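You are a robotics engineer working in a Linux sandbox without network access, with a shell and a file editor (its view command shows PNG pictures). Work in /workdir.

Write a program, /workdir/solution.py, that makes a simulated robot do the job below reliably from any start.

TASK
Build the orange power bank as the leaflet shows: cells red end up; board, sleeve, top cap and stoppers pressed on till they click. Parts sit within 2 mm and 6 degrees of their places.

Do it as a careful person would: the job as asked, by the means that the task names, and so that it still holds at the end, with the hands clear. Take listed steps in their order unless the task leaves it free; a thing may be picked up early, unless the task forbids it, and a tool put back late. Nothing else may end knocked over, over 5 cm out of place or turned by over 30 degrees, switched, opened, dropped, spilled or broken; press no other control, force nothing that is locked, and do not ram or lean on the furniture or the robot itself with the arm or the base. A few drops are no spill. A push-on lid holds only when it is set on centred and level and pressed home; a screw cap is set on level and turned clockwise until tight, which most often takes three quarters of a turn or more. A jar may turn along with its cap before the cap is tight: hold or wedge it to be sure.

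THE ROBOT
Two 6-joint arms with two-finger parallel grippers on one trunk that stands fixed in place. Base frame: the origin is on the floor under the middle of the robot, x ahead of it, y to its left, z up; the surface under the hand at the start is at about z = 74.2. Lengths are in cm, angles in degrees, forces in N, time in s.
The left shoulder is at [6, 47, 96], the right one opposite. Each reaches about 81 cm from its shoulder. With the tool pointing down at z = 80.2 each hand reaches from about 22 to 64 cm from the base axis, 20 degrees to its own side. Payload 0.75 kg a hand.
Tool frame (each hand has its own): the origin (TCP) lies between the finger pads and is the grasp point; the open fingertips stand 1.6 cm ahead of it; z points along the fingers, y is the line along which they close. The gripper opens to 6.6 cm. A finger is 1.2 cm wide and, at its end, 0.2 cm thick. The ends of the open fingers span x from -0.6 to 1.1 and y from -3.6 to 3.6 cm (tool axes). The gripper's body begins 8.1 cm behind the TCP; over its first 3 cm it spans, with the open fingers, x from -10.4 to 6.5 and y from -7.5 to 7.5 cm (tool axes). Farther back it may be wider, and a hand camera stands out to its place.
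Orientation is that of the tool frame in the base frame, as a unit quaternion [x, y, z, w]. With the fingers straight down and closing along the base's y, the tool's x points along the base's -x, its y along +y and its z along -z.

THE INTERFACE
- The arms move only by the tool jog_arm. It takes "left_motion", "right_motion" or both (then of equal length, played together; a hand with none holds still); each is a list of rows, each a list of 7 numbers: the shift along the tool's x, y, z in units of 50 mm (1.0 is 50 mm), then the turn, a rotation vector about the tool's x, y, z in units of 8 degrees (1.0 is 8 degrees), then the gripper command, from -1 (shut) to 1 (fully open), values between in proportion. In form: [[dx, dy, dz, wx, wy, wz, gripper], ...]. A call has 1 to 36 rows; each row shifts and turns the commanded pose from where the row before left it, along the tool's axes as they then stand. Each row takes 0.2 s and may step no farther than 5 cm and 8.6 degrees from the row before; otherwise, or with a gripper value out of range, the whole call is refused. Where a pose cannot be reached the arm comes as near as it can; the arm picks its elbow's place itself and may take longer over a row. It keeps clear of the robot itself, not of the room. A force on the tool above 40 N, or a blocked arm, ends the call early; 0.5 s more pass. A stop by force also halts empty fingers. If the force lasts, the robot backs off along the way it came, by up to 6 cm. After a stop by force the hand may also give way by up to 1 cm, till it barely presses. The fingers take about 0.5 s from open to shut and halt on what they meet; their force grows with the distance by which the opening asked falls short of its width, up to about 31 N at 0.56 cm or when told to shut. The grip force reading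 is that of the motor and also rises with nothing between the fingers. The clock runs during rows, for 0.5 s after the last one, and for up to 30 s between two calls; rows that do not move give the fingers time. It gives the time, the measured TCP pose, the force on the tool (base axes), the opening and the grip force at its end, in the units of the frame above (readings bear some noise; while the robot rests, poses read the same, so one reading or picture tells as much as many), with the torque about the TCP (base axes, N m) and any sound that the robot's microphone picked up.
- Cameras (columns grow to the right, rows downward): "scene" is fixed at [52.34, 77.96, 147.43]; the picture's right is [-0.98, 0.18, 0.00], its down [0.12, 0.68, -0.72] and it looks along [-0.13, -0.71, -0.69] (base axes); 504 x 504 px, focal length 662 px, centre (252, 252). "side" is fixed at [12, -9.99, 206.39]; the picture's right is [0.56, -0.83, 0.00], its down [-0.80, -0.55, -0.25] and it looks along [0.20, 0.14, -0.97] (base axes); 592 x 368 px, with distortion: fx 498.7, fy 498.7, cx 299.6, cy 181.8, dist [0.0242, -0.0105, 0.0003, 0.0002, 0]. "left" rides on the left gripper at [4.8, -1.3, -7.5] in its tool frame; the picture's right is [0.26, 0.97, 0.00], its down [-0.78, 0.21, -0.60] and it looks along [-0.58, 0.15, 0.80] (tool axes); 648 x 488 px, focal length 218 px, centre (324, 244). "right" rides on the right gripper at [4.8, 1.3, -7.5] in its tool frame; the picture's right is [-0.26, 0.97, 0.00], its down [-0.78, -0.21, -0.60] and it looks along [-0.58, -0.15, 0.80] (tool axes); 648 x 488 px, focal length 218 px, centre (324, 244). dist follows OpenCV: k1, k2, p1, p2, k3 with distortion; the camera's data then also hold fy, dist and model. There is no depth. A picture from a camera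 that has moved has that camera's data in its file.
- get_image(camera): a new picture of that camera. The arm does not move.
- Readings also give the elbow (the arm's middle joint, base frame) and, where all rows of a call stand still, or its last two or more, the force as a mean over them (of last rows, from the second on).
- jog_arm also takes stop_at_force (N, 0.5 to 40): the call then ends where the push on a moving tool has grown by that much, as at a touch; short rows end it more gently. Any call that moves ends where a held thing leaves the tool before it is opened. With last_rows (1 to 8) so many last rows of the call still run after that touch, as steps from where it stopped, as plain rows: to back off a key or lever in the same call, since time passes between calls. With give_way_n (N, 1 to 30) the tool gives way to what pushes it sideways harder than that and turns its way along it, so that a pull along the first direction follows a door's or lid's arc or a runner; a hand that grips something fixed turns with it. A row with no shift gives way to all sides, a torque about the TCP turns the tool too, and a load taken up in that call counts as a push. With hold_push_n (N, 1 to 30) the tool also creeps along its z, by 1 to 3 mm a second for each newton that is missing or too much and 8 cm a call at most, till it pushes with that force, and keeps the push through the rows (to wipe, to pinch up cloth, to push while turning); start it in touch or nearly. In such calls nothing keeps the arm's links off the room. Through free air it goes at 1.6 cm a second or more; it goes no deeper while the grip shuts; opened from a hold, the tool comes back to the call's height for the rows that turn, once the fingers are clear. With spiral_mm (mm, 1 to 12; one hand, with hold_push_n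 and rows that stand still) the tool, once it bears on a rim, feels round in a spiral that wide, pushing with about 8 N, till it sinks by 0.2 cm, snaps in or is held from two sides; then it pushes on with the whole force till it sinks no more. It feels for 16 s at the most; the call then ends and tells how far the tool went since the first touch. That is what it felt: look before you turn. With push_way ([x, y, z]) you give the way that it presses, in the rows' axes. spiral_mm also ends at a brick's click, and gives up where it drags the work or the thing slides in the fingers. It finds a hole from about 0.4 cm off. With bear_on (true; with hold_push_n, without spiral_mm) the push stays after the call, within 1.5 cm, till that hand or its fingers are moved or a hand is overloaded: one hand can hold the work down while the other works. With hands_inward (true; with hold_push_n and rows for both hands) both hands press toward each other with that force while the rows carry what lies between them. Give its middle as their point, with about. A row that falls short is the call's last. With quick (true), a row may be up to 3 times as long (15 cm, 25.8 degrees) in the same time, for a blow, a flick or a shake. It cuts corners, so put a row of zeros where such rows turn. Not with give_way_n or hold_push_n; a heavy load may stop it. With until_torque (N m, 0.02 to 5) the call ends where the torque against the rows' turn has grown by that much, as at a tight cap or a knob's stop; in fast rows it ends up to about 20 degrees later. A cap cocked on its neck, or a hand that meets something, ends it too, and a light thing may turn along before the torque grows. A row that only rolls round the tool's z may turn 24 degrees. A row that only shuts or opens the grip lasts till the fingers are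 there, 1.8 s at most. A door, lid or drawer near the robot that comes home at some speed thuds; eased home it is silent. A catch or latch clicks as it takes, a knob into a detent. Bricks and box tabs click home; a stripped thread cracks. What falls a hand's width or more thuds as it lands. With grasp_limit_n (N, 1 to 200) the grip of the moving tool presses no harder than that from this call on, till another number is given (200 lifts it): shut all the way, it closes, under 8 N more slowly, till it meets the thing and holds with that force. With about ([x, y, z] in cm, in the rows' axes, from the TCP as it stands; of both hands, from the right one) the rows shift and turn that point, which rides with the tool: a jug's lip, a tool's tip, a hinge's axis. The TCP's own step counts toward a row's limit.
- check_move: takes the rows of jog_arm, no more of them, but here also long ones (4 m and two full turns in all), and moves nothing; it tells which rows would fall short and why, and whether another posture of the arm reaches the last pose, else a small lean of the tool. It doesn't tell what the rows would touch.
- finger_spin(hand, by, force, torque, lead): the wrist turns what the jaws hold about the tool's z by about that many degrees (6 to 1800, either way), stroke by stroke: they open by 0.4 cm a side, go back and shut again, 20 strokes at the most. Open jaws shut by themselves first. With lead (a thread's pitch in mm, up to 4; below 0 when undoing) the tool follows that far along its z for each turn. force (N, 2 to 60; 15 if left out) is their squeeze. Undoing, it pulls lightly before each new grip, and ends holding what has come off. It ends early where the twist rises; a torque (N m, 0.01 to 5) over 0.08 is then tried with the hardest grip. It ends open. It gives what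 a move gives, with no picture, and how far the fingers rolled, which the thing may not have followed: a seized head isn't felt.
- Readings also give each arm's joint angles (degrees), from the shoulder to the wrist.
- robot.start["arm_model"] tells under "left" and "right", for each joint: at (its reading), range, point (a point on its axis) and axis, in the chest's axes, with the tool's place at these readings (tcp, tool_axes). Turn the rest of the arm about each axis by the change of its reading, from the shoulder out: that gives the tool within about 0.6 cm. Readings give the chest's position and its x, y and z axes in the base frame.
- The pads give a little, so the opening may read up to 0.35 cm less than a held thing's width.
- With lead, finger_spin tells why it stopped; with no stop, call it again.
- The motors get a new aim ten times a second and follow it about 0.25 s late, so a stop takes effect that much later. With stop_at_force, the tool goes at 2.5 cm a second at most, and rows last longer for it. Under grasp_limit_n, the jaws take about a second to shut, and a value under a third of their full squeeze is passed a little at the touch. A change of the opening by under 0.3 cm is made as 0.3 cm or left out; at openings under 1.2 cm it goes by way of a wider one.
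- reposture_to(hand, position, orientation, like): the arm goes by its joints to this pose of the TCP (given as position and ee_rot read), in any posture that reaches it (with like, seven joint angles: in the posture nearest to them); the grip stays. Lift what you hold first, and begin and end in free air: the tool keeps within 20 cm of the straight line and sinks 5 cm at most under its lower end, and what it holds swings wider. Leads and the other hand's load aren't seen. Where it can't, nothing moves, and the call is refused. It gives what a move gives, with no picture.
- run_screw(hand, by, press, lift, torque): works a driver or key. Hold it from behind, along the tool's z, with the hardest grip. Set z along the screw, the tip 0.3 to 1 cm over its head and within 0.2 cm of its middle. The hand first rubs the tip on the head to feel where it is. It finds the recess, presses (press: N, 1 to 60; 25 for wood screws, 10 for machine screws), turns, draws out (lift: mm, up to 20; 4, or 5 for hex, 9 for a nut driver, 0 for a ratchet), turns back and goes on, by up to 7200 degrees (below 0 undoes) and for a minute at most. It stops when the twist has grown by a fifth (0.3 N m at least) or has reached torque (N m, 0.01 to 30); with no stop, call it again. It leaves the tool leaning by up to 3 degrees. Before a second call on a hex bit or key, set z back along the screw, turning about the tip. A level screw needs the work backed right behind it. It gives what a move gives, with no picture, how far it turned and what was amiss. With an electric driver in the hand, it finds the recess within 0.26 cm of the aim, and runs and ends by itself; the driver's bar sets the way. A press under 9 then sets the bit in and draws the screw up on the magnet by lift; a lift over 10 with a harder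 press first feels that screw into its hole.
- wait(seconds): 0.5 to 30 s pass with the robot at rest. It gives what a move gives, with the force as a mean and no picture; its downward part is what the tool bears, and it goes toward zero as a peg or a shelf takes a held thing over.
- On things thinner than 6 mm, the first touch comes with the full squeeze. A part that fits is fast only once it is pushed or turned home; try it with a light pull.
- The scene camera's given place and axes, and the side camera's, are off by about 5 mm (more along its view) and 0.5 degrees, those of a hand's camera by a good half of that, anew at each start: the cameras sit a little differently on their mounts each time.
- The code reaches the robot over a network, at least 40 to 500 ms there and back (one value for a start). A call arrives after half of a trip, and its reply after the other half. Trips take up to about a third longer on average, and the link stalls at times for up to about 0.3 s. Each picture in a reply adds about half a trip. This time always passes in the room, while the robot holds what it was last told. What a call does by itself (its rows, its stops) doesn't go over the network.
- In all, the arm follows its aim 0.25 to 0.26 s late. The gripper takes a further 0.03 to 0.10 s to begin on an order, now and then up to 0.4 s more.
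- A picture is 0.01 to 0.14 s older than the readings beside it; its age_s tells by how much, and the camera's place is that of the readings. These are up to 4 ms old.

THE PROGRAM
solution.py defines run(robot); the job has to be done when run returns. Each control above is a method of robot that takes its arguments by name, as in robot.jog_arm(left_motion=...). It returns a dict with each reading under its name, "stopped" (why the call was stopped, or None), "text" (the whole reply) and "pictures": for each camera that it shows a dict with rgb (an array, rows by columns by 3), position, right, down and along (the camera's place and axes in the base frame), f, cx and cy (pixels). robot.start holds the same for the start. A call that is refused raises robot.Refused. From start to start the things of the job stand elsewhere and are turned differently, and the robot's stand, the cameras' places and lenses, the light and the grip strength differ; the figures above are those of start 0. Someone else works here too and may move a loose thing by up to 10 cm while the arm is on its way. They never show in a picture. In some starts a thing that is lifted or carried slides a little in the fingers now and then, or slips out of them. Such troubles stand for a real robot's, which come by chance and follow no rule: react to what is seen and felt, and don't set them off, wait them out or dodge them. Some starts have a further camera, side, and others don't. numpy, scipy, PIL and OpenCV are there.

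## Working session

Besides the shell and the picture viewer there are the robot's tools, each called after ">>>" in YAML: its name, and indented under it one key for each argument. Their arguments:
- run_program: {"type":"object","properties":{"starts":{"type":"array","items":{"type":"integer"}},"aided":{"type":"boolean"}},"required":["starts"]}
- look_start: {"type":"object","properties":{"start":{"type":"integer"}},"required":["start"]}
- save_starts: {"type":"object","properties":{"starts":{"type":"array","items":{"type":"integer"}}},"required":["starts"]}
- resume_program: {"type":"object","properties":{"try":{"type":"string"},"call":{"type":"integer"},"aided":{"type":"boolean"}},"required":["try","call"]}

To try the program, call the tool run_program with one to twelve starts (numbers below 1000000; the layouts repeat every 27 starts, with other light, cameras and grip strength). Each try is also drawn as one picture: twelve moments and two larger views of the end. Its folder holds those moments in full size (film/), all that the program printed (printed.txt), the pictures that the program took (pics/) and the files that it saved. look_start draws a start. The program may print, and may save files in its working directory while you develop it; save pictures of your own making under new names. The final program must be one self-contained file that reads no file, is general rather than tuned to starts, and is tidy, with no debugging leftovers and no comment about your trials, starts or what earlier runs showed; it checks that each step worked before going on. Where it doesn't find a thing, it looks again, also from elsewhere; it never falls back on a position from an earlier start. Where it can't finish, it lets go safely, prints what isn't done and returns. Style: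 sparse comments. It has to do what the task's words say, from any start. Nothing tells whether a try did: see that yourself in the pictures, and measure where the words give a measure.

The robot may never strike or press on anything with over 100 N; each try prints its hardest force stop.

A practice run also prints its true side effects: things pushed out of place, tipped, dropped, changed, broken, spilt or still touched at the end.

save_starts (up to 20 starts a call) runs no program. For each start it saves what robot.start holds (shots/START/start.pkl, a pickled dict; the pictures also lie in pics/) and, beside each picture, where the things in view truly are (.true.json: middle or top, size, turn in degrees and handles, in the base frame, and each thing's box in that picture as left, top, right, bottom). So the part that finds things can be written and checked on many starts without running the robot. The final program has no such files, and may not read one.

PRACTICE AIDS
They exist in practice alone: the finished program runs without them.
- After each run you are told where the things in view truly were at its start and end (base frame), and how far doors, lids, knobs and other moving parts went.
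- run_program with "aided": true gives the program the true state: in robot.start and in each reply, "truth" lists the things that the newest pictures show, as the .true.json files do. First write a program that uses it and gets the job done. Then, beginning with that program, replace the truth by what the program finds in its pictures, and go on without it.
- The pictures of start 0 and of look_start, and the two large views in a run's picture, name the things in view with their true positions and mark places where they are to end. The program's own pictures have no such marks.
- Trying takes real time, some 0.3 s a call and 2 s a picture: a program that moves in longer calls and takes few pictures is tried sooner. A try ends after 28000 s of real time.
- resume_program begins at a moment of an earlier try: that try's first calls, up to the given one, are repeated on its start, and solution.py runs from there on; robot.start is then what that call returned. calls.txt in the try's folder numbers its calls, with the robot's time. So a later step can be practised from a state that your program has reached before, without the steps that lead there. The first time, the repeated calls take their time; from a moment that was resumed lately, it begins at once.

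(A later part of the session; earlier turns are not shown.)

```bash
cd /workdir && cat src/g_plan.py src/h_hand.py
```

```text
from f_calib import *  #DEV


# ---------------------------------------------------------------- room for the hand

TIP = np.array([0.5, 0.0, 1.6])
BACK_OFF = 4.0


def finger_surface():
    z = np.array([1.6, 1.1, 0.5, -0.2, -1, -2, -3, -4, -5, -6, -7])
    low = np.interp(-z, [-1.6, -0.8, 1.9, 5.9], [-0.1, -0.6, -1.6, -3.2])
    high = np.interp(-z, [-1.6, 4.0, 4.6], [1.05, 2.15, 2.75])
    inner = np.interp(-z, [0.6, 5.9], [0, 0.5])
    outer = np.interp(-z, [-1.6, 4.4], [0.25, 2.35])
    return np.vstack([np.c_[low + (high - low) * t, y, z] for t in (0, 0.33, 0.67, 1) for y in (inner, outer)])


FINGER_SURFACE = finger_surface()
BODY_SURFACE = np.vstack([grid(np.linspace(-10.4, 6.5, 11), np.linspace(-7.5, 7.5, 9), [-8.1]),
                          prism(16.9, 15, -13, -10.5, at=(-1.95, 0)).surface(2.5),
                          prism(10, 10, -24, -16).surface(3.0), grid([4, 7.5], [-3, 0, 3], [-6.8])])


def hand_clouds(opening):
    """Points on the fingers and on the hand's body, each with the extra room that they need."""
    finger = FINGER_SURFACE + [0, opening / 2, 0]
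    return [(np.vstack([finger, finger * [1, -1, 1]]), 0.0), (BODY_SURFACE, 0.6)]


def clearance(poses, clouds, solids, floor=None, enough=2.0):
    """For each pose, the least distance of the clouds from the solids, counted up to what is enough."""
    room = np.full(len(poses), enough)
    for cloud, extra in clouds:
        points = apply(poses, cloud)
        middle = (cloud.min(0) + cloud.max(0)) / 2
        centres, radius = apply(poses, middle)[:, 0], norm(cloud - middle).max()
        lowest = points[..., 2].min(1)
        if floor is not None:
            room = np.minimum(room, lowest - floor - 1.3 * extra)
        for solid in solids:
            top = pos(solid.pose)[2] + np.abs(solid.pose[2, :3]) @ solid.half
            near = (np.maximum(solid.distance(centres) - radius, lowest - top) - extra < room) & (room > 0)
            if near.any():
                room[near] = np.minimum(room[near], solid.distance(points[near]).min(1) - extra)
    return room


def strain(arm, poses):
    """How awkward the poses are for the arm, or how like one that went wrong; infinite where it cannot take them."""
    q = np.nan_to_num(arm.readings_for(poses) / DEG, nan=999)
    inside = np.minimum(q - arm.limits[:, 0] / DEG, arm.limits[:, 1] / DEG - q).min(-1)
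    able = (inside > 0) & (q[..., 2] > 22) & (q[..., 2] < 160) & (q[..., 4] > 15) & (np.abs(q[..., 3]) < 100)
    lean = np.arccos(np.clip(-poses[..., 2, 2], -1, 1)) / DEG
    cost = ((lean / 25) ** 2 + np.maximum(42 - q[..., 2], 0) / 8 + np.maximum(40 - q[..., 4], 0) / 8
            + np.maximum(20 - inside, 0) / 15 + (q[..., 5] / 220) ** 2)
    for T in arm.mishaps:
        apart, across = norm(pos(poses @ shift(*TIP)) - apply(T, TIP)[0]), norm(np.cross(poses[..., :3, 1], T[:3, 1]))
        cost += 45 * np.exp(-apart ** 2 - (across / 0.35) ** 2)
    return np.where(able, cost, np.inf)


def viewpoints(arm, place, distance, count, clouds, solids):
    """Poses that look at a place from different sides, from about that distance."""
    yaw, roll, lean, far = grid(np.arange(0, 360, 30) * DEG, span(0.5, 0.25), span(0.5, 0.25), (0, 4, 9, 16)).T
    poses = placed(*place, yaw) @ turn(0, roll) @ turn(1, lean) @ DOWN @ shift(z=-distance - far)
    costs = strain(arm, poses) / 2 + far
    poses, costs = poses[np.isfinite(costs)], costs[np.isfinite(costs)]
    eyes = pos(poses @ arm.mount)
    costs[clearance(poses, clouds, solids, MAT_Z) < 1.5] = np.inf
    costs += [6 * hidden(place[None], eye, [solid for solid in solids if 0.5 < solid.distance(place) < 8])[0]
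              for eye in eyes]
    chosen = []
    while len(chosen) < count and np.isfinite(costs).any():
        chosen.append(costs.argmin())
        costs += 10 * np.exp(-(norm(unit(eyes - place) - unit(eyes[chosen[-1]] - place)) / 0.5) ** 2)
    return poses[sorted(chosen, key=lambda k: arm.readings_for(poses[k])[5])]


def lifts(arm, T, room, margin):
    """Poses straight above one, or nearer to the shoulder where the arm's reach asks for it, with a clear way."""
    inward = unit((arm.shoulder - pos(T)) * [1, 1, 0])
    found, needed = [(0, T)], min(room(T[None]), margin) - 0.2
    for height in (2, 4, 7, 10, 14, 19):
        options = shift(*(np.outer([0, 0.25, 0.5], inward) + UP).T * height) @ T
        found += [(height, option) for option in options[np.isfinite(strain(arm, options))]
                  if room(blend(T, option, np.arange(0.5, height) / height)) > needed][:1]
    return found


def route(arm, goal, clouds, solids, floor, step, margin):
    """The lowest clear way to a pose, if there is one: up, across and down."""
    ends = [lifts(arm, T, lambda poses: clearance(poses, clouds, solids).min(), 0.5) for T in (arm.pose, goal)]
    for (up, A), (down, B) in sorted(itertools.product(*ends), key=lambda p: p[0][0] + p[1][0]):
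        start, end = arm.readings_for(A), arm.readings_for(B)
        if not np.isfinite([start, end]).all():
            continue
        close = arm.true_pose(arm.sweep(start, end, 1.2))
        if clearance(close, clouds, solids, floor).min() < margin:
            continue
        path = [arm.straight(arm.pose, A, 2.0), [start]] * (up > 0) + [arm.sweep(start, end, step)]
        path += [[end], arm.straight(B, goal, 2.0)] * (down > 0)
        path = np.vstack(path)
        if np.isfinite(path).all():
            return path
    return None


# ---------------------------------------------------------------- ways to hold the parts

# A pose of the tool in the part's frame. Only with a firm grasp is a part built in.
GRASP = np.dtype([("pose", float, (4, 4)), ("square", float, (4, 4)), ("width", float), ("opening", float),
                  ("cost", float), ("firm", bool), ("skew", float)])
Plan = collections.namedtuple("Plan", "cost grasp goal")
Shove = collections.namedtuple("Shove", "cost arm start end goal")
LEANS, ALL_ROUND = np.arange(-54, 55, 6), np.arange(-174, 181, 6)


def pinches(frames, leans, width, depths, gape=1.6, cost=0.0, firm=True):
    """Grasps that close along the y of a frame, from either side, the fingertips that deep beyond its origin."""
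    frames = np.reshape(frames, (-1, 4, 4))
    index, flip, lean, depth = grid(range(len(frames)), (0, np.pi), np.array(leans) * DEG, depths).T
    grasps = np.zeros(len(index), GRASP).view(np.recarray)
    grasps.pose = frames[index.astype(int)] @ turn(1, lean) @ turn(2, flip) @ DOWN @ shift(-0.45, 0, depth - TIP[2])
    grasps.square, grasps.width, grasps.opening, grasps.firm = grasps.pose, width, min(width + gape, WIDE), firm
    grasps.cost = cost + 20 * (depths[0] - depth)
    return grasps


def cell_grasps():
    """At the top, the better the less the camera looks along the cell, and at the middle."""
    yaws = np.arange(0, 180, 15) * DEG
    top = pinches(placed(0, 0, 5.9, yaws), ALL_ROUND, 1.8, [0.5], 2.0)
    eyes = unit(apply(top.pose, [4.8, 0, -7.4])[:, 0] - 6.5 * UP)
    top.cost = np.maximum(26 - np.arccos(eyes[:, 2]) / DEG, 0) / 1.5
    top.firm = top.pose[:, 2, 2] < -0.75
    return [top, pinches(placed(0, 0, 3.25, yaws), ALL_ROUND, 1.8, [0.5], 2.0, 1.0, False)]


def sleeve_grasps():
    """Across it, and on a narrow wall with one finger reaching in at either end."""
    x, y = grid((-3.61, 3.61), (-1.6, -1.1, -0.4, 0.4, 1.1, 1.6)).T
    leans = np.array([-58, -52, -45, -38, 38, 45, 52, 58])
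    return [pinches(shift(z=7.7), span(24, 6), 5.2, [1.0]),
            pinches(shift([-2.7, 2.7], 0, 7.7), ALL_ROUND, 5.2, [1.0], cost=1.0, firm=False),
            pinches(placed(x, y, 7.9, np.pi / 2), leans, 0.18, [0.7], 2.2, 2.0, False),
            pinches(placed(x, y, 0.8, np.pi / 2), leans + 180, 0.18, [0.7], 2.2, 2.0, False)]


@functools.cache
def grasps_for(shape):
    across, flatwise = turn(2, np.pi / 2), turn(0, np.pi / 2)
    return np.concatenate({
        CARRIER: lambda: [pinches(shift([-1.5, 0, 1.5], 0, 1.7), LEANS, 4.7, [0.7], 2.0)],
        CELL: cell_grasps,
        FRAME: lambda: [pinches(shift(z=0.55), LEANS, 4.7, [0.3, 0.1], 2.0),
                        pinches(shift([-2.4, 2.4], 0, 0.45), ALL_ROUND, 4.7, [0.2, 0], 2.0, 1.0, False),
                        pinches(shift(0, [-1.6, 1.6], 0.4) @ flatwise, ALL_ROUND, 0.8, [0.5], 2.0, 2.0, False)],
        BOARD: lambda: [pinches(shift(z=1.1) @ across, LEANS, 4.7, [0.45]),
                        pinches(shift([-2, 2], 0, 1.1), ALL_ROUND, 1.45, [0.45], cost=1.0, firm=False),
                        pinches(shift([-2.2, 2.2], 0, 0.08), ALL_ROUND, 3.0, [0.4], cost=3.0, firm=False)],
        SLEEVE: sleeve_grasps,
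        CAP: lambda: [pinches(shift(z=0.8), LEANS, 5.2, [0.24, 0.1, -0.1]),
                      pinches(shift([-1.1, 1.1], 0, 0.8), LEANS, 5.2, [0.24, 0.1], cost=2.0),
                      pinches(shift([-2.6, 0, 2.6], 0, 0.7), ALL_ROUND, 5.2, [0.3, 0.15], cost=0.5, firm=False),
                      pinches(shift(0, [-1.9, 1.9], 0.5) @ flatwise, ALL_ROUND, 1.0, [0.5], 2.0, 2.0, False)],
        STOPPER: lambda: [pinches(shift(z=0.9), ALL_ROUND, 1.8, [0.2, 0.1, 0, -0.12]),
                          pinches(shift(z=0.9) @ across, ALL_ROUND, 1.0, [0.2, 0.1, 0]),
                          pinches(shift(z=0.6) @ flatwise, ALL_ROUND, 1.2, [0.3, 0.15], cost=1.0, firm=False)],
    }[shape]()).view(np.recarray)


def grasps_from_above(part, firm):
    """The grasps that suit the way the part lies. If they need not be firm, also some turned a little askew."""
    grasps = grasps_for(part.shape)
    up = part.pose[2, :3]
    axes = up @ grasps.pose[:, :3, :3]
    grasps = grasps[(axes[:, 2] < -0.45) & (np.abs(axes[:, 1]) < 0.55) & (grasps.firm >= firm)]
    if firm or part.shape is CELL and up[2] > 0.7:
        return grasps
    skews = np.array([0, -10, 10, -20, 20, -30, 30])
    skews, grasps = np.tile(skews, len(grasps)), np.repeat(grasps, len(skews))
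    tips = shift(*apply(grasps.pose, TIP)[:, 0].T)
    grasps.pose = tips @ twist(np.outer(skews * DEG, np.r_[0, 0, 0, up])) @ inv(tips) @ grasps.pose
    grasps.opening = np.minimum(grasps.opening + np.abs(skews) / 25, WIDE)
    grasps.cost += np.abs(skews) / 4 + 3 * (skews != 0)
    grasps.skew = skews * DEG
    return grasps


def crowding(room):
    return np.where(room > 0.04, 0.8 / (np.abs(room) + 0.1), np.inf)


def foot(part):
    return min(solid.corners[:, 2].min() for solid in part.solids)


def best_goal(arm, places, width, costs, solids, release=(0.0,), bound=np.inf):
    """The best of the poses in which the hand may let a part go, at these heights above them: cost and index."""
    costs = costs + (strain(arm, places) + strain(arm, raised(places, 3))) / 2
    clouds, best = hand_clouds(width + 0.6) + hand_clouds(max(width - 0.2, 0))[:1], None
    likely = np.flatnonzero(costs < bound)
    for cloud, extra in clouds:
        lowest = (places[likely, 2, :3] @ cloud.T).min(1) + places[likely, 2, 3]
        likely = likely[lowest - 1.3 * extra > MAT_Z - 0.05]
    for k in likely[np.argsort(costs[likely])][:24]:
        if costs[k] + 0.3 >= bound:
            break
        total = costs[k] + np.min(crowding(clearance(shift(z=release) @ places[k], clouds, solids)) + np.array(release))
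        if total < bound:
            bound, best = total, k
    return bound, best


def plan_move(arm, part, goals, solids, firm, release=(0.0,), goal_costs=0.0):
    """The best grasp for taking the part to one of the goals."""
    grasps = grasps_from_above(part, firm)
    picks = part.pose @ grasps.pose
    costs = (strain(arm, picks) + strain(arm, picks @ shift(z=-BACK_OFF)) + strain(arm, raised(picks, 2.5))) / 3
    costs += grasps.cost
    tipped = np.where(norm(goals[:, 2, :3] - part.pose[2, :3]) > 0.5, np.inf, 0)
    best = Plan(np.inf, None, None)
    for i in np.argsort(costs):
        grasp, cost = grasps[i], costs[i]
        if cost + np.min(goal_costs) + 1 >= best.cost:
            break
        way, clouds = picks[i] @ shift(z=[0, -1, -2.5, -BACK_OFF]), hand_clouds(grasp.opening)
        if clearance(way, clouds, part.solids, foot(part) - 0.25).min() < 0.2:
            continue
        cost += crowding(clearance(way, clouds, solids).min())
        if cost < best.cost:
            total, k = best_goal(arm, goals @ grasp.pose, grasp.width, cost + goal_costs + (tipped if grasp.skew else 0),
                                 solids, release, best.cost)
            if k is not None:
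                best = Plan(total, grasp, k)
    return best


def slides(part):
    """Straight pushes on a part: where the finger meets it, with y along its way, how far it goes, and the part's track."""
    spread = np.mean(norm((part.shape.body @ part.pose[:3, :3].T)[:, :2]) ** 2)
    for yaw, aside in grid(np.arange(0, 360, 10) * DEG, span(1.2, 0.3) * np.sqrt(spread)):
        line = placed(*pos(part.middle)[:2], MAT_Z, yaw) @ shift(aside, span(7, 0.1))
        touching = np.min([solid.distance(pos(line) + 0.6 * UP) for solid in part.solids], 0) < 0.3
        frame, track, turned = line[touching.argmax()], [part.pose], 0.0
        for length in np.arange(0.5, 9.1, 0.5) if touching.any() else []:
            finger = frame @ shift(y=length - 0.5)
            x, y, _ = apply(inv(finger) @ track[-1], part.shape.middle)[0]
            angle = -0.5 * x / (spread + x * x + y * y)
            track.append(finger @ shift(y=0.5) @ turn(2, angle) @ inv(finger) @ track[-1])
            turned += angle
            if abs(turned) > 55 * DEG:
                break
            if length in (2, 3.5, 6, 9):
                yield frame, length, np.array(track[1:])


def plan_shove(arms, part, solids, drawback):
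    """The best push of the shut fingers that slides or turns a part so that its drawback is less."""
    lean, flip, back = grid(span(48, 6) * DEG, (0, np.pi), (0.9, 2.9)).T
    hands = shift(z=0.2 + 0.55 * np.abs(np.sin(lean))) @ turn(1, lean) @ turn(2, flip) @ DOWN @ shift(*-TIP)
    clouds, outline, best = hand_clouds(0), [(part.shape.surface, 0)], Shove(np.inf, None, None, None, None)
    needed, now = min(clearance(part.pose[None], outline, solids)[0], 0.4) - 0.2, drawback(part.pose)
    above = clearance(raised(hands, MAT_Z), clouds[1:], [], MAT_Z) > 0
    for (frame, length, track), arm in itertools.product(slides(part), arms):
        starts, ends = (frame @ shift(y=along) @ hands[above] for along in (-back[above], length))
        costs = strain(arm, np.array([starts, ends, starts @ shift(z=-BACK_OFF)])).mean(0) / 2 + back[above] / 2
        if costs.min() > best.cost or costs.min() == np.inf or clearance(track, outline, solids).min() < needed:
            continue
        then = drawback(track[-1])
        for k in np.argsort(costs)[:16] if then < now - 2 else []:
            if costs[k] + then >= best.cost:
                break
            way = np.concatenate([starts[k] @ shift(z=[-BACK_OFF, -2]), blend(starts[k], ends[k], np.linspace(0, 1, 9))])
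            if clearance(way[:3], clouds, part.solids).min() > 0.3:
                cost = costs[k] + then + crowding(clearance(way, clouds, solids).min())
                if cost < best.cost:
                    best = Shove(cost, arm, starts[k], ends[k], track[-1])
    return best


def prospects(arm, shape, poses, solids):
    """How hard it will be for the arm to take a part on from each of these poses, which all lie alike."""
    grasps = grasps_for(shape)
    picks = poses[0] @ grasps.pose
    steep = np.minimum(-grasps.pose[:, 2, 2], -picks[:, 2, 2]) - 3 * np.abs(picks[:, 2, 1])
    near = steep > steep.max() - 0.12
    for hands in (picks[near], raised(grasps.pose[near], MAT_Z)):
        steep[near] -= 0.2 * (clearance(hands, hand_clouds(grasps.opening[near].max()), [], MAT_Z - 0.25) < 0.2)
    grasps = grasps[steep > steep.max() - 0.004]
    costs = strain(arm, poses[:, None] @ grasps.pose) + grasps.cost / 20
    picks = poses @ grasps.pose[costs.argmin(1)]
    room = np.minimum(*(clearance(picks @ shift(z=-back), hand_clouds(WIDE), solids) for back in (0, BACK_OFF)))
    return np.minimum(costs.min(1) + crowding(room - 0.5), 25) + 70 * (1 - steep.max())
from g_plan import *  #DEV


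# ---------------------------------------------------------------- handling

# Postures that show the whole mat, and that bend every joint enough to calibrate the arm.
SURVEY = np.array([
    [25, 14, 107, 18, 73, 4], [26, -2, 135, 32, 57, -7], [-4, -1, 133, 24, 48, -42], [37, 33, 78, -21, 84, -62],
    [34, 22, 100, -28, 77, -86], [27, 21, 102, -33, 47, -143], [53, 38, 68, -25, 64, -99], [49, 55, 40, -32, 85, -53],
    [56, 48, 53, 19, 89, 16], [45, 52, 46, 25, 76, 91], [43, 38, 69, -1, 41, 133], [47, 31, 82, 19, 45, 118],
    [27, 14, 112, 29, 41, 75], [3, 2, 119, 9, 38, 134]]) * DEG


class Hand(Arm):
    """An arm that looks, and that keeps itself and what it holds clear of the things on the table."""

    def __init__(self, robot, side, table):
        super().__init__(robot, side)
        self.table = table
        self.target = self.held = self.hold = self.grasp = self.view = None

    def look(self):
        reply = self.robot.get_image(camera=self.side)
        self.listen(reply)
        self.view = View(self, reply["pictures"][self.side])
        if self.held:
            self.held.pose = self.pose @ self.hold
        log_view(self, self.view)  #DBG
        return self.view

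    def clouds(self):
        clouds = hand_clouds(max(self.grip, self.opening))
        if self.held:
            clouds.append((apply(self.hold, self.held.shape.surface), 0.0))
        return clouds

    def travel(self, goal, margin=1.2):
        """Goes to a pose; on long ways with more room, and with an empty hand above the cells' height."""
        ways = [(MAT_Z, margin), (MAT_Z + 11, 0.1)]
        if norm(gap(self.pose, goal)[:2]) > 7:
            ways.insert(0, (MAT_Z, 1.9) if self.held else (MAT_Z + 6.5, 1.2))
        for floor, room in ways:
            path = route(self, goal, self.clouds(), self.table.solids(self.held), floor, 2.2 if self.held else 4, room)
            if path is not None:
                if fumble(self, path): raise Failed("fumbled")  #DBG
                if self.follow(path, rest=1):
                    return
                break
        if not self.held or self.pinching():
            self.mishaps.append(goal)
        raise NoWay("there is no clear way") if path is None else Failed("the arm was stopped on its way")

    def park(self):
        self.travel(shift(22, 35 * np.sign(self.shoulder[1]), 110) @ DOWN)

    def survey(self, lift):
        """Pictures of the whole table, with the shoulder lifted by that angle."""
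        postures = SURVEY - lift * np.eye(6)[1]
        self.grip = WIDE
        self.anchor()
        self.travel(self.true_pose(postures[0]))
        views = [self.look()]
        for q in postures[1:]:
            if not self.follow(self.sweep(self.q, q, 4), rest=1):
                raise Failed("the arm was stopped on its way")
            views.append(self.look())
        return views

    def look_round(self, place, distance, count):
        views = []
        for pose in viewpoints(self, place, distance, count, self.clouds(), self.table.solids(self.held)):
            with contextlib.suppress(NoWay):
                self.travel(pose)
            views.append(self.look())
            if self.held:
                self.view.free = self.view.without(self.held.solids)
        return views or [self.look()]

    def close_in(self, goal, point, way, tolerance=0.1):
        """Covers the last centimetre to a pose along a way, correcting as it goes."""
        place, bias = apply(goal, point)[0], self.bias
        if not self.line(self.poised(goal, point, -way)):
            raise Failed("the hand met something")
        self.nudge(point, place - 0.5 * way)
        for tries in range(5):
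            miss = self.nudge(point, place)
            if norm(miss) < tolerance * (1 if tries < 2 else 2):
                break
        if miss @ way < -0.3:
            self.bias = bias
        return miss

    def sink(self, depth):
        """Goes straight down, that far or till it is held up."""
        goal = raised(self.pose, -depth)
        for _ in range(3):
            before = pos(self.pose)[2]
            if self.line(goal, 0.45, learn=0, stop_at_force=14) or before - pos(self.pose)[2] < 0.3:
                break
            if pos(self.pose)[2] < pos(goal)[2] + 0.3 or self.held and not self.pinching():
                break

    def see(self, part):
        """Corrects a loose part's pose by a close picture."""
        view, others = self.look(), self.table.solids(part)
        upright_cell = part.shape is CELL and part.pose[2, 2] > 0.7
        spread = [0.6, 0.6, 0.04, 0.01, 0.01, 0.01 if upright_cell else 0.2]
        result = max((fit(part.shape, part.pose, [view], spread, others, slack) for slack in (0.15, 0.5)), key=merit)
        if result.support < 0.62:
            guesses = variants(part.shape, part.pose, [0] if upright_cell else span(20, 5))
            shifts = grid(span(1.4, 0.1), span(1.4, 0.1), [0])
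            result = max(result, locate(part.shape, guesses, shifts, 0.1, [view], spread, others), key=merit)
        show(view, part.shape, result, others, "see", part.pose)  #DBG
        if result.support < 0.45 or result.count < 20:
            raise Failed(f"the {part.shape.name} is not where it was")
        part.pose = result.pose

    def pinching(self):
        """Whether the fingers stand as far apart as the grasp is wide."""
        return self.opening > 0.05 and -0.45 < self.opening - self.grasp.width < 0.25 + 4 * abs(self.grasp.skew)

    def see_held(self):
        """Finds how the part sits in the fingers. Tells whether it was seen there."""
        view, part = self.look(), self.held
        if not self.pinching():
            return False
        # It can slide up or down between the pads, and swing about the line on which they close.
        others, across = self.table.solids(part), view.tool[:3, 1]
        ahead = unit(np.cross(across, UP))
        pivot = make_pose(apply(view.tool, TIP - 0.5 * UP)[0], np.c_[ahead, across, np.cross(ahead, across)])
        spread = [0.07, 0.05, 0.15, 0.02, 0.1, 0.02]
        result = fit(part.shape, part.pose, [view], spread, others, 0.15, pivot)
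        if result.support < 0.68:
            swung = pivot @ turn(1, span(36, 4) * DEG) @ inv(pivot) @ part.pose
            searches = (([part.pose], span(1.2, 0.1), span(1.2, 0.1)), (swung, span(0.4, 0.1), span(0.8, 0.1) - 0.4))
            slipped = [locate(part.shape, guesses, grid(along, span(0.1, 0.1), up) @ pivot[:3, :3].T, 0.1, [view],
                              spread, others, pivot) for guesses, along, up in searches]

            def credit(found):
                slide = untwist(inv(pivot) @ found.pose @ inv(part.pose) @ pivot)
                return (found.support - 0.5) * min(found.count, 40) - 2.5 * norm(slide[:3]) - 8 * norm(slide[3:])

            def is_likely(found):
                """It has to lie between the pads; a slide along the line of sight is too easily made up."""
                moved = Part(part.shape, found.pose)
                way, sight = unit(np.array([pos(moved.middle), pos(view.pose)]) - pos(part.middle))
                pads = apply(view.tool, grid((0.1, 0.5, 0.9), [0], (1.35, 0.6, -0.2)))
                return (found.support > 0.55 and moved.hull.distance(pads).min() < 0
                        and (result.support < 0.45 or abs(way @ sight) < 0.94))

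            result = max([result, *filter(is_likely, slipped)], key=credit)
        show(view, part.shape, result, others, "held", part.pose)  #DBG
        if result.support < 0.45:
            return False
        part.pose, self.hold = result.pose, inv(view.tool) @ result.pose
        return True

    def pick(self, part, grasp):
        self.target, self.grip, self.snapped = part, grasp.opening, False
        self.anchor()
        for _ in range(2):
            before = part.pose
            self.travel(part.pose @ grasp.pose @ shift(z=-BACK_OFF))
            self.see(part)
            if norm(gap(before @ grasp.pose, part.pose @ grasp.pose)[:3]) < 0.5:
                break
        goal = part.pose @ grasp.pose
        miss = self.close_in(goal, TIP, goal[:3, 2])
        seen, self.grasp = untwist(inv(self.pose) @ goal), grasp
        if norm(miss) < 0.45:
            self.set_grip(0)
        note("  grip", miss, seen[3:] / DEG, self.opening, self.grip_force, "bias", self.bias / DEG)  #DBG
        if not self.pinching():
            self.mishaps.append(goal)
            self.set_grip(grasp.opening)
            self.line(self.pose @ shift(z=-BACK_OFF))
            raise Failed(f"the fingers missed the {part.shape.name}")
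        # The fingers centre the part and, unless it sticks askew, turn it square.
        if self.opening < grasp.width + 0.02:
            grasp.pose, grasp.skew = grasp.square, 0
        self.held, self.hold = part, twist(seen * [1, 0, 1, 0, 1, 0]) @ inv(grasp.pose)
        check = self.pinching if grasp.skew or part.shape is STOPPER else self.see_held
        if not self.line(raised(self.pose, 2.5)) or not check():
            raise Failed(f"the {part.shape.name} did not come up with the hand")

    def shove(self, part, plan):
        """Slides a part along the mat with the shut fingers."""
        self.target, self.grip, self.snapped, before = part, 0, False, pos(part.middle)
        self.anchor()
        self.travel(plan.start @ shift(z=-BACK_OFF))
        self.see(part)
        start, end, part.pose = shift(*(pos(part.middle) - before) * [1, 1, 0]) @ np.array([plan.start, plan.end, plan.goal])
        part.moves += 1
        miss = self.close_in(start, TIP, start[:3, 2], 0.15)
        self.line(end, 0.7)
        note("  shoved", miss, gap(end, self.pose)[:3], self.force, pos(part.middle), yaw_of(part.pose) / DEG)  #DBG
        self.line(shift(*0.7 * unit(pos(start) - pos(end))) @ self.pose @ shift(z=-BACK_OFF))

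    def release(self, gape):
        """Opens the fingers a little and backs away."""
        part, self.held = self.held, None
        part.pose = self.pose @ self.hold
        self.set_grip(max(self.opening, self.grasp.width) + gape)
        self.line(self.pose @ shift(z=-2.0))
        self.grip = WIDE if self.grasp.width > 0.5 else self.grip
        self.line(self.pose @ shift(z=1.5 - BACK_OFF))

    def put_down(self, goal):
        """Sets the held part down, unless it has slid in the fingers on the way. Tells whether it did."""
        part, hold = self.held, self.hold
        self.travel(raised(goal, 2.0) @ inv(hold))
        if not self.grasp.skew:
            self.see_held()
        if norm(untwist(self.hold @ inv(hold))[3:]) > 8 * DEG:
            return False
        point = pos(self.hold @ shift(*part.shape.middle))
        self.close_in(raised(goal, 0.25) @ inv(self.hold), point, -UP, 0.25)
        self.nudge(point, self.place_of(point) - (pos(self.pose @ self.hold)[2] - pos(goal)[2] + 0.1) * UP, learn=0)
        self.release(1.8)
        part.pose, part.moves, part.checked = resting(part.shape, part.pose), part.moves + 1, False
        self.see(part)
        return True
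def fumble(hand, path): return False  #DBG
```

```bash
cd /workdir && cat src/i_table.py
```

```text
from h_hand import *  #DEV


# ---------------------------------------------------------------- finding things

CORNER, SCALE, SIZE = np.array([14.0, -22.0]), 0.15, (400, 560)
MAT_SIZE, MAT_THICKNESS = np.array([35.0, 50.0]), 0.2
SHELF_POST = np.array([-8.0, 41.0])  # From the middle of the mat.
EASY_REACH = 41


def ramp(value, low, high):
    return np.clip((value - low) / (high - low), 0, 1)


def tint(view, grey, colour):
    """How much each pixel has of a colour, the mat's grey being known."""
    r, g, b = np.moveaxis(cv2.GaussianBlur(view.rgb.astype(np.float32), (0, 0), 0.7) / grey, -1, 0)
    light = (r + g + b) / 3
    r, g, b = (channel / (light + 0.1) for channel in (r, g, b))
    return {"green": lambda: ramp(g - np.maximum(r, b), 0.04, 0.14),
            "orange": lambda: ramp(r - b, 0.4, 0.65) * ramp(g - b, 0.1, 0.2),
            "blue": lambda: ramp(b - g, 0.08, 0.2) * ramp(g - r, 0.55, 0.35),
            "pink": lambda: ramp(r - g, 0.1, 0.2) * ramp(g - b, 0.22, 0.14),
            "dark": lambda: ramp(light, 0.85, 0.5) * ramp(np.abs(r - b), 0.35, 0.2)}[colour]()


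def corneredness(view, solids):
    free = cv2.erode(view.without(solids), np.ones((3, 3)))[..., None]
    x, y = (slope * free for slope in view.slope(0.7))
    size = norm(x) + norm(y) + 0.06
    xx, xy, yy = (cv2.GaussianBlur(np.sum(a * b, -1) / size ** 2, (0, 0), 3.5) for a, b in ((x, x), (x, y), (y, y)))
    return np.sqrt(np.maximum(xx + yy - np.hypot(xx - yy, 2 * xy), 0))


def chart(views, images, z, solids=()):
    """The mean of the images on a level plane, leaving out what the solids hide."""
    total = weights = 0
    xs, ys = (CORNER[k] + SCALE * np.arange(SIZE[k], dtype=np.float32) for k in (0, 1))
    for view, image in zip(views, images):
        flat, seen, _ = view.laid_on(shift(*CORNER, z), SCALE, SIZE, image, view.without(solids))
        x, y, height = pos(view.pose) - z * UP
        weight = seen * height ** 2 / (height ** 2 + (xs - x) ** 2 + (ys[:, None] - y) ** 2) ** 2 * 400
        weight = weight.reshape(weight.shape + (1,) * (flat.ndim - 2))
        total, weights = total + weight * flat, weights + weight
    return (total / (weights + 0.02)).astype(np.float32)


def peaks(score, count, apart):
    """Places and pixels of the chart's highest peaks."""
    size = int(apart / SCALE) * 2 + 1
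    rows, columns = np.nonzero((score == cv2.dilate(score, np.ones((size, size)))) & (score > 0))
    order = np.argsort(-score[rows, columns])[:count]
    return [(CORNER + SCALE * np.array([j, i]), (i, j)) for i, j in zip(rows[order], columns[order])]


def edge_field(image, faint):
    """The way in which the edges run, as the cosine and sine of twice their angle; short where they are faint."""
    x, y = (cv2.Sobel(image, -1, k, 1 - k).reshape(image.shape) for k in (1, 0))
    return np.sum([x * x - y * y, 2 * x * y], -1) / (np.sum(x * x + y * y, -1) + faint ** 2)


def footprints(layer, length, width, count):
    """Where a rectangle stands out in a chart, of a tint by its area, of colours by its outline: score, place, yaw."""
    side = span(np.hypot(length, width) / 2 + 1.5, SCALE)
    points = np.stack(np.broadcast_arrays(side, side[:, None], 0), -1)
    yaws = np.arange(0, 180, 6) * DEG if abs(length - width) > 0.1 else np.zeros(1)
    block = prism(length, width, -9, 9, 0.3 if len(yaws) > 1 else length / 2)
    distances = np.float32([block.moved(turn(2, yaw)).distance(points) for yaw in yaws])
    if layer.ndim == 2:
        areas = [(np.float32(d < 0), np.clip(0.75 - np.abs(d - 0.75), 0, 0.4)) for d in distances]
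        scores = [cv2.filter2D(layer, -1, inside / inside.sum() - 0.7 * around / around.sum()) for inside, around in areas]
    else:
        lines = edge_field(layer, 80)
        rims = [edge_field(np.tanh(d / 0.15)[..., None], 2) for d in distances]
        scores = [sum(cv2.filter2D(line, -1, kernel) for line, kernel in zip(lines, rim)) / np.hypot(*rim).sum()
                  for rim in rims]
    best, which = np.max(scores, 0), np.argmax(scores, 0)
    return [(best[at], place, yaws[which[at]]) for place, at in peaks(best, count, min(length, width) * 0.8)]


def nearest_views(views, place, count=5):
    seen = [view for view in views if view.shows(view.project(place[None]))[0]]
    return sorted(seen, key=lambda view: norm(pos(view.pose) - place))[:count]


def find_leaflet(views, mat):
    """The leaflet leans back beyond the mat. Its print is sharp on that plane, and darkest 10 cm right of its middle."""
    greys = [view.rgb.mean(2, dtype=np.float32) for view in views]
    prints = [np.tanh((cv2.GaussianBlur(g, (0, 0), 1.5) - cv2.GaussianBlur(g, (0, 0), 5)) / 10) for g in greys]

    def flattened(images, corner, size):
        plane = corner @ turn(1, np.pi / 2) @ turn(2, np.pi / 2)
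        return np.array([flat * seen for flat, seen, _ in
                         (view.laid_on(plane, 0.4, size, image) for view, image in zip(views, images))])

    def sharpness(base):
        flats = flattened(prints, base @ shift(y=-18), (90, 45))
        return np.sum(flats.sum(0) ** 2 - (flats ** 2).sum(0))

    beyond, yaw = grid(np.arange(1, 15, 0.7), span(9, 3) * DEG).T
    base = max(placed(mat[0] + MAT_SIZE[0] / 2 + beyond, mat[1], MAT_Z, yaw) @ turn(1, LEAFLET_LEAN), key=sharpness)
    strips = flattened(greys, base @ shift(0, -30, 2.5), (100, 13))
    light = (strips.sum(0) + 20) / ((strips > 0).sum(0) + 0.1)
    darkest = -30 + 0.4 * (11 + np.convolve(light.mean(0), np.ones(23), "valid").argmin())
    return prism(4, 45, 0, 28, at=(2, darkest + 10)).moved(base)


LEAFLET_LEAN = 20 * DEG
UPRIGHT, ON_FACE, ON_END, ON_HEAD = np.eye(4), turn(0, np.pi / 2), turn(1, np.pi / 2), turn(0, np.pi)
# How many there are of a shape, how they mostly lie, and at what share of their height they show best.
Kind = collections.namedtuple("Kind", "count lies plainest")
KIT = {SLEEVE: Kind(1, [ON_FACE, UPRIGHT, ON_END], 1.0), CELL: Kind(6, [UPRIGHT, ON_FACE], 0.55),
       CARRIER: Kind(1, [UPRIGHT], 1.0), CAP: Kind(1, [UPRIGHT], 1.0), FRAME: Kind(1, [UPRIGHT], 0.7),
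       BOARD: Kind(1, [UPRIGHT], 0.3), STOPPER: Kind(2, [UPRIGHT, ON_END, ON_HEAD], 0.6)}
ROBOT = ([prism(30, 140, 60, 88), prism(37, 140, 60, 81)]
         + [prism(19, 19, 70, 104, 9.5, at=(6, y)) for y in (47, -47)])


def attitudes(shape, tilted):
    """Turns that cover the ways in which a part can lie: flat on a face, or tilted."""
    found = []
    for pitch in range(0, 181, 15):
        count = 1 if shape is CELL else max(2 * round(6 * np.sin(pitch * DEG)), 1)
        for roll in np.arange(count) * 180 / count:
            if tilted != (pitch % 90 == roll % 90 == 0):
                yaws = np.arange(0, 360 if pitch % 180 else 1 if shape is CELL else 180, 12)
                found += list(turn(2, yaws * DEG) @ turn(1, pitch * DEG) @ turn(2, roll * DEG))
    return found


def relief(solids):
    """A chart of how high the solids stand above the mat."""
    heights = np.zeros(SIZE[::-1], np.float32)
    for solid in sorted(solids, key=lambda solid: solid.corners[:, 2].max()):
        rim = cv2.convexHull(np.int32(np.round((solid.corners[:, :2] - CORNER) / SCALE)))
        cv2.fillConvexPoly(heights, rim, solid.corners[:, 2].max() - MAT_Z)
    return heights


def is_propped(part):
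    """Whether something lies under the part."""
    return pos(part.middle)[2] > apply(resting(part.shape, part.pose), part.shape.middle)[0, 2] + 0.2


def stopper_poses(place, floor=MAT_Z):
    return [lying(STOPPER, T, place, 0, floor) for T in attitudes(STOPPER, False)]


def sureness(result):
    """A match's support, marked down where little of the part is seen."""
    return (result.support * result.count + 6) / (result.count + 25)


def distinct(shape, results, solids):
    """The fair matches, the best first, that lie neither in each other nor in the solids."""
    kept = []
    for result in sorted(results, key=lambda result: (0.45 - result.support) * result.count):
        part = Part(shape, result.pose)
        if result.support > 0.45 and all(solid.distance(pos(part.middle)) > 0 for solid in solids):
            kept.append(result)
            solids = solids + [part.hull]
    return kept


def top_end_up(pose, views):
    """The sleeve's pose with the right end as its top: the lettering on its broad faces is nearer to that end."""
    side = 5 * pose[2, 2]
    for view, face in itertools.product(views, (-1, 1)):
        spots = grid(span(2.4, 0.1), [2.6 * face], 4.35 + span(2.2, 0.1))
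        pixels = view.project(apply(pose, spots))
        if face * unit(pos(inv(pose) @ view.pose) - spots.mean(0))[1] > 0.2 and view.shows(pixels).mean() > 0.9:
            colour = lookup(view.rgb, pixels).astype(float)
            pale = colour[:, 2] / (colour[:, 0] + 1)
            side += ramp(pale - np.median(pale), 0.08, 0.25) * view.shows(pixels) @ (spots[:, 2] - 4.35)
    note("     lettering %.0f" % side, pose[2, :3])  #DBG
    return pose if side >= 0 else pose @ shift(z=8.7) @ turn(1, np.pi)


class Table:
    """What is known of the parts and of the things round them."""

    def __init__(self):
        self.parts, self.lost, self.foams, self.room = [], [], [], list(ROBOT)
        self.grey = self.stack = self.views = None
        self.mat = CORNER + SCALE * np.array(SIZE) / 2
        self.levelled = False
        self.ruled_out, self.lanes, self.uneven = [], [], []
        self.give = 0.0  # How far the hand may brush into foam and loose parts, where there is no other way.

    def solids(self, *but):
        """All that is in the way, but these parts. The things of the other job lie low, right of the mat."""
        edge = min([self.mat[1] - MAT_SIZE[1] / 2 - 2.5] + [pos(part.middle)[1] - 6.5 for part in self.parts])
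        other_job = prism(MAT_SIZE[0], 40, MAT_Z, MAT_Z + 2.2, at=(self.mat[0], edge - 20))
        yielding = [solid.shrunk(self.give) for solid in solids_of(self.parts, *but, *self.built()) + self.foams]
        return solids_of(self.built(), *but) + yielding + self.room + [other_job]

    def of(self, shape):
        return [part for part in self.parts if part.shape is shape]

    def loose(self, shape):
        return [part for part in self.of(shape) if part.seat is None]

    def built(self):
        return [part for part in self.parts if part.seat is not None]

    def move_stack(self, pose):
        self.stack = placed(*pos(pose)[:2], MAT_Z, yaw_of(pose))
        for part in self.built():
            part.pose = self.stack @ part.seat

    def find_room(self, views):
        """Finds the mat and its leaflet, and leaves room for the next leaflet and for the shelf on the left."""
        colours = chart(views, [view.rgb.astype(np.float32) for view in views], MAT_Z)
        middle = colours[150:380, 110:240].reshape(-1, 3)
        self.grey = np.median(middle[np.ptp(middle, axis=1) < 0.2 * middle.mean(1)], 0)
        r, g, b = np.moveaxis(colours / self.grey, -1, 0)
        matlike = (np.abs(r - b) < 0.04) & (np.abs(r - g) < 0.04) & (np.abs(g - 1) < 0.3)
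        self.mat = peaks(cv2.blur(matlike.astype(np.float32), tuple((MAT_SIZE / SCALE).astype(int))), 1, 5)[0][0]
        far, right = self.mat + MAT_SIZE * [0.5, -0.5]
        other_leaflet = prism(4, 45, 0, 28, at=(2, -25.5)).moved(shift(far + 1, right, MAT_Z) @ turn(1, LEAFLET_LEAN))
        shelf = prism(60, 40, MAT_Z, MAT_Z + 90, at=self.mat + SHELF_POST + [-30, 20])
        self.room = ROBOT + [find_leaflet(views, self.mat), other_leaflet, shelf]

    def find_foams(self, views):
        images = [tint(view, self.grey, "pink") for view in views]
        self.foams = []
        for height, least in ((1.85, 40), (0.8, 2)):
            pink = chart(views, images, MAT_Z + height, solids_of(self.parts) + self.foams) > 0.5
            pink = cv2.morphologyEx(pink.astype(np.uint8), cv2.MORPH_OPEN, np.ones((5, 5)))
            for contour in cv2.findContours(pink, cv2.RETR_EXTERNAL, cv2.CHAIN_APPROX_SIMPLE)[0]:
                middle, size, yaw = cv2.minAreaRect(contour)
                place, size = CORNER + SCALE * np.array(middle), SCALE * (np.array(size) + 1)
                if size.prod() > least and (np.abs(place - self.mat) < MAT_SIZE / 2).all():
                    self.foams.append(prism(*size + 0.4, 0, height).moved(placed(*place, MAT_Z, yaw * DEG)))

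    def site_costs(self, places, shoulder):
        """What speaks against building at these places: the reach, and the room that the hand needs at other parts."""
        costs = 1.3 * np.maximum(np.abs(norm(places - shoulder[:2]) - EASY_REACH) - 5, 0)
        for weight, points in self.lanes:
            room = norm(places[:, None] - points[:, :2]).min(1, initial=99) - norm(CARRIER.size[:2]) / 2
            costs += weight * np.interp(room, [-4, 0, 1.5], [1, 0.6, 0])
        return costs

    def free_spots(self, part, shoulders):
        """Places on the mat to put a part, within easy reach of these shoulders, and what speaks against each."""
        places = self.mat + grid(span(15, 1.5), span(22.5, 1.5))
        points = np.c_[places, np.full(len(places), MAT_Z + 0.5)]
        room = np.min([solid.distance(points) for solid in self.solids(part) + self.uneven]
                      + [*(MAT_SIZE / 2 + 1.5 - np.abs(places - self.mat)).T], 0)
        radius = norm(part.shape.size if part.shape is SLEEVE or part.pose[2, 2] < 0.7 else part.shape.size[:2]) / 2
        costs = np.where(room > 0.65 * radius + 1, 4 / np.maximum(room - 0.85 * radius, 0.5), np.inf)
        costs += norm(places - pos(part.pose)[:2]) / 30
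        for shoulder in shoulders:
            costs += np.maximum(np.abs(norm(places - shoulder[:2]) - EASY_REACH) - 7, 0) / 3
        if part.shape is CARRIER:
            costs += self.site_costs(places, shoulders[0])
        if self.built():
            costs += np.maximum(15 - norm(places - pos(self.stack)[:2]), 0) / 2
        chosen = []
        for k in np.argsort(costs):
            if len(chosen) < 6 and np.isfinite(costs[k]) and all(norm(places[k] - places[j]) > 4 for j in chosen):
                chosen.append(k)
        return places[chosen], costs[chosen]

    def in_bounds(self, place):
        near_mat = (np.abs(place - self.mat) < MAT_SIZE / 2 + [9, 11]).all()
        return near_mat and min(solid.distance(np.r_[place, MAT_Z + 0.5]) for solid in self.room) > 1

    def stopper_hints(self, views, count):
        solids = solids_of(self.parts) + self.foams
        layer = chart(views, [corneredness(view, solids) for view in views], MAT_Z + 0.7, solids)
        places = [place for place, _ in peaks(cv2.GaussianBlur(layer, (0, 0), 2), 120, 1.5)
                  if self.in_bounds(place) and all(norm(place - other) > 1.5 for other in self.ruled_out)]
        places.sort(key=lambda place: place[1] < self.mat[1] - MAT_SIZE[1] / 2 - 1)
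        return [stopper_poses(place) for place in places[:count]]

    def hints(self, shape, views, count, lies, floor=MAT_Z):
        """Places where a part of this shape may be, the likeliest first, each with poses to try there."""
        if shape is STOPPER:
            return self.stopper_hints(views, count)
        images = [tint(view, self.grey, shape.colour) if shape.colour else np.float32(view.rgb) for view in views]
        found = []
        for lie in lies:
            size = np.abs(lie[:3, :3]) @ shape.size
            layer = chart(views, images, floor + KIT[shape].plainest * size[2], solids_of(self.parts))
            for score, place, yaw in footprints(layer, *size[:2], count + 8):
                pose = lying(shape, lie, place, yaw, floor)
                if shape is CELL:
                    poses = [pose, pose @ shift(z=6.5) @ turn(1, np.pi)]
                else:
                    poses = variants(shape, pose, (-4, 0, 4), (0, -9, 9, -18, 18) if shape is BOARD else (0,))
                if score > 0.15 and self.in_bounds(place):
                    found.append((score, poses))
        return [poses for _, poses in sorted(found, key=lambda entry: -entry[0])[:count]]

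    def fallen(self, part, views):
        """Where a lost part may have come to rest: in a seat, flat on the mat or on other things, or leaning."""
        shape, step = part.shape, 0.15 if part.shape is STOPPER else 0.3
        for coming in STEPS[len(self.built()):]:
            if coming.shape is shape and self.built():
                yield variants(shape, self.stack @ coming.seat, span(15, 5), (0, -6, 6))
        spots = pos(part.middle)[:2] + grid(span(27 * step, step), span(27 * step, step))
        ground, near = relief(solids_of(self.parts) + self.foams), nearest_views(views, pos(part.middle), 4)
        for tilted in (False, True):
            found = []
            for T in attitudes(shape, tilted):
                body = apply(T, shape.body)
                z = (lookup(ground, (spots[:, None] + body[:, :2] - CORNER) / SCALE) - body[:, 2]).max(1)
                rise = z + body[:, 2].min()
                places = np.c_[spots, MAT_Z + z][(not tilted) | (rise > 0.03) & (rise < 0.6 + 9 * (shape is CELL))]
                if len(places) and near:
                    pose = shift(*places.mean(0)) @ T @ shift(*-shape.middle)
                    scores = scored(shape, pose, places - places.mean(0), step, near)
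                    found.append((scores.max(), shift(*places[scores.argmax()] - places.mean(0)) @ pose))
            for _, pose in sorted(found, key=lambda entry: -entry[0])[:6]:
                yield variants(shape, pose, (-4, 0, 4), (0, -6, 6))

    def settled(self, shape, result, views):
        """The match laid flat on the mat, or on the bare table beside it, unless the pictures speak against that."""
        flat = resting(shape, result.pose)
        place = apply(flat, shape.middle)[0, :2]
        if norm(gap(flat, result.pose)[3:]) > 6 * DEG and shape is not STOPPER:
            return result
        beyond = (np.abs(place - self.mat) - MAT_SIZE / 2).max()
        heights = [0] * int(beyond < 1.5) + [-MAT_THICKNESS] * int(beyond > -0.5)
        again = locate(shape, [flat] + (stopper_poses(place) if shape is STOPPER else []),
                       grid(span(0.45, 0.15), span(0.45, 0.15), heights), 0.15, views,
                       [0.3, 0.3, 0.02, 0.005, 0.005, 0.1], self.solids())
        sunk = foot(Part(shape, result.pose)) < MAT_Z + min(heights) - 0.2
        lying_cell = shape is CELL and abs(flat[2, 2]) < 0.5
        return again if sunk or lying_cell or again.support > result.support - 0.07 else result

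    def is_absurd(self, shape, result):
        """Whether a match cannot be the part: in the table, in another thing, or among the other job's things."""
        part = Part(shape, result.pose)
        place = pos(part.middle)
        if shape is STOPPER:
            buried = np.any([other.hull.distance(apply(part.middle, shape.body)) < 0 for other in self.parts], 0)
            if buried.mean() > 0.35 or any(norm(place - pos(other.middle)) < 1.3 for other in self.of(shape)):
                return True
            if any(norm(place[:2] - other) < 1 for other in self.ruled_out):
                return True
        astray = place[1] < self.mat[1] - MAT_SIZE[1] / 2 - 2 and sureness(result) < 0.65
        return result.count < 40 or astray or self.levelled and foot(part) < MAT_Z - 0.5

    def examine(self, shape, poses, views, within=0.75):
        """The best match for a part near one of the poses."""
        heights = (-0.1, 0.15, 0.45, 0.8) if self.levelled else span(1.2, 0.3)
        near = nearest_views(views, apply(poses[0], shape.middle)[0])
        shifts = grid(span(within, 0.15), span(within, 0.15), (-0.2, 0) if shape is STOPPER else heights)
        tilt = 0.1 if shape in (BOARD, STOPPER) else 0.04
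        spread = [0.3, 0.3, 0.15, tilt, tilt, 0.1]
        result = locate(shape, poses, shifts, 0.15, near, spread, self.solids(), tries=6 if shape is STOPPER else 3)
        if shape is STOPPER and 0.45 < result.support < 0.68:
            tipped = variants(shape, result.pose, (-6, 0, 6), (-20, -10, 10, 20))
            result = max(result, locate(shape, tipped, grid(*[span(0.2, 0.1)] * 3), 0.1, near, spread, self.solids()),
                         key=merit)
        if self.levelled and foot(Part(shape, result.pose)) < MAT_Z + 0.45:
            result = self.settled(shape, result, near)
        note("     hint", shape.name, apply(result.pose, shape.middle)[0], result.pose[2, :3], "%.2f %d" % result[1:3])  #DBG
        if shape is SLEEVE:
            result = result._replace(pose=top_end_up(result.pose, near))
        return result._replace(support=0) if self.is_absurd(shape, result) else result

    def find(self, shape, views):
        """Adds the missing parts of this shape, as far as the pictures show them."""
        kind, results = KIT[shape], []
        wanted, lost = kind.count - len(self.of(shape)), [part for part in self.lost if part.shape is shape]
        if not wanted:
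            return
        lies = kind.lies + [ON_HEAD] * (len(kind.lies) == 1 and len(lost))
        for poses in itertools.chain(([part.pose] for part in lost), self.hints(shape, views, wanted + 6, lies),
                                     *(self.fallen(part, views) for part in lost)):
            result = self.examine(shape, poses, views)
            results = distinct(shape, results + [result], solids_of(self.parts))
            if sum(sureness(result) > (0.7 if lost else 0.58) for result in results) >= wanted:
                break
        for result in results[:wanted]:
            part = lost.pop() if lost else Part(shape, None)
            part.pose, part.checked = result.pose, False
            self.parts.append(part)
        self.lost = [part for part in self.lost if part not in self.parts]

    def forget(self, part):
        self.parts.remove(part)
        self.lost.append(part)
        part.lost_at = part.pose

    def is_gone(self, shape, pose, views, *parts):
        near = nearest_views(views, apply(pose, shape.middle)[0])
        result = fit(shape, pose, near, [0.3, 0.3, 0.05, 0.01, 0.01, 0.05], self.solids(*parts), 0.3)
        note("     there?", shape.name, pos(pose), "%.2f %d" % result[1:3])  #DBG
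        return result.count > 40 and result.support < 0.42

    def find_stack(self, views):
        built = self.built()
        top = max((part for part in built if part.shape in (CARRIER, FRAME, SLEEVE, CAP)), key=lambda p: p.seat[2, 3])
        self.parts = [part for part in self.parts if part not in built]
        results = [self.examine(merged(built), [pose @ turn(2, a) @ inv(top.seat) for pose in poses for a in (0, np.pi)], views)
                   for poses in self.hints(top.shape, views, 4, [UPRIGHT], MAT_Z + top.seat[2, 3])]
        self.parts += built
        best = max(results, key=merit, default=None)
        if best and best.support > 0.45:
            self.move_stack(best.pose)

    def update(self, views, held=None):
        """Forgets the parts that are no longer where they were, and looks for all that is missing."""
        built, self.views = self.built(), views
        for part in [part for part in self.parts if part is not held and part not in built]:
            if self.is_gone(part.shape, part.pose, views, part):
                self.forget(part)
        if built and self.is_gone(merged(built), self.stack, views, *built):
            self.find_stack(views)
        for shape in KIT:
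            if shape is STOPPER and len(views) == len(SURVEY):
                self.find_foams(views)
            self.find(shape, views)
        self.uneven += [part.hull for part in self.parts if part is not held and part not in built and is_propped(part)]

    def inspect(self, stopper, views):
        """Judges a stopper anew by close pictures: so small a thing is easily mistaken from afar."""
        place, floor = pos(stopper.middle)[:2], foot(stopper) if foot(stopper) > MAT_Z + 1 else MAT_Z
        self.parts.remove(stopper)
        result = self.examine(STOPPER, [stopper.pose] + stopper_poses(place, floor), views, 1.5)
        for view in views: show(view, STOPPER, result, self.solids(), "inspect%d" % id(view), stopper.pose)  #DBG
        if result.support > 0.55:
            stopper.pose, stopper.checked = result.pose, True
            self.parts.append(stopper)
            return
        self.ruled_out.append(place)
        if stopper.lost_at is not None:
            stopper.pose = stopper.lost_at
            self.lost.append(stopper)
```

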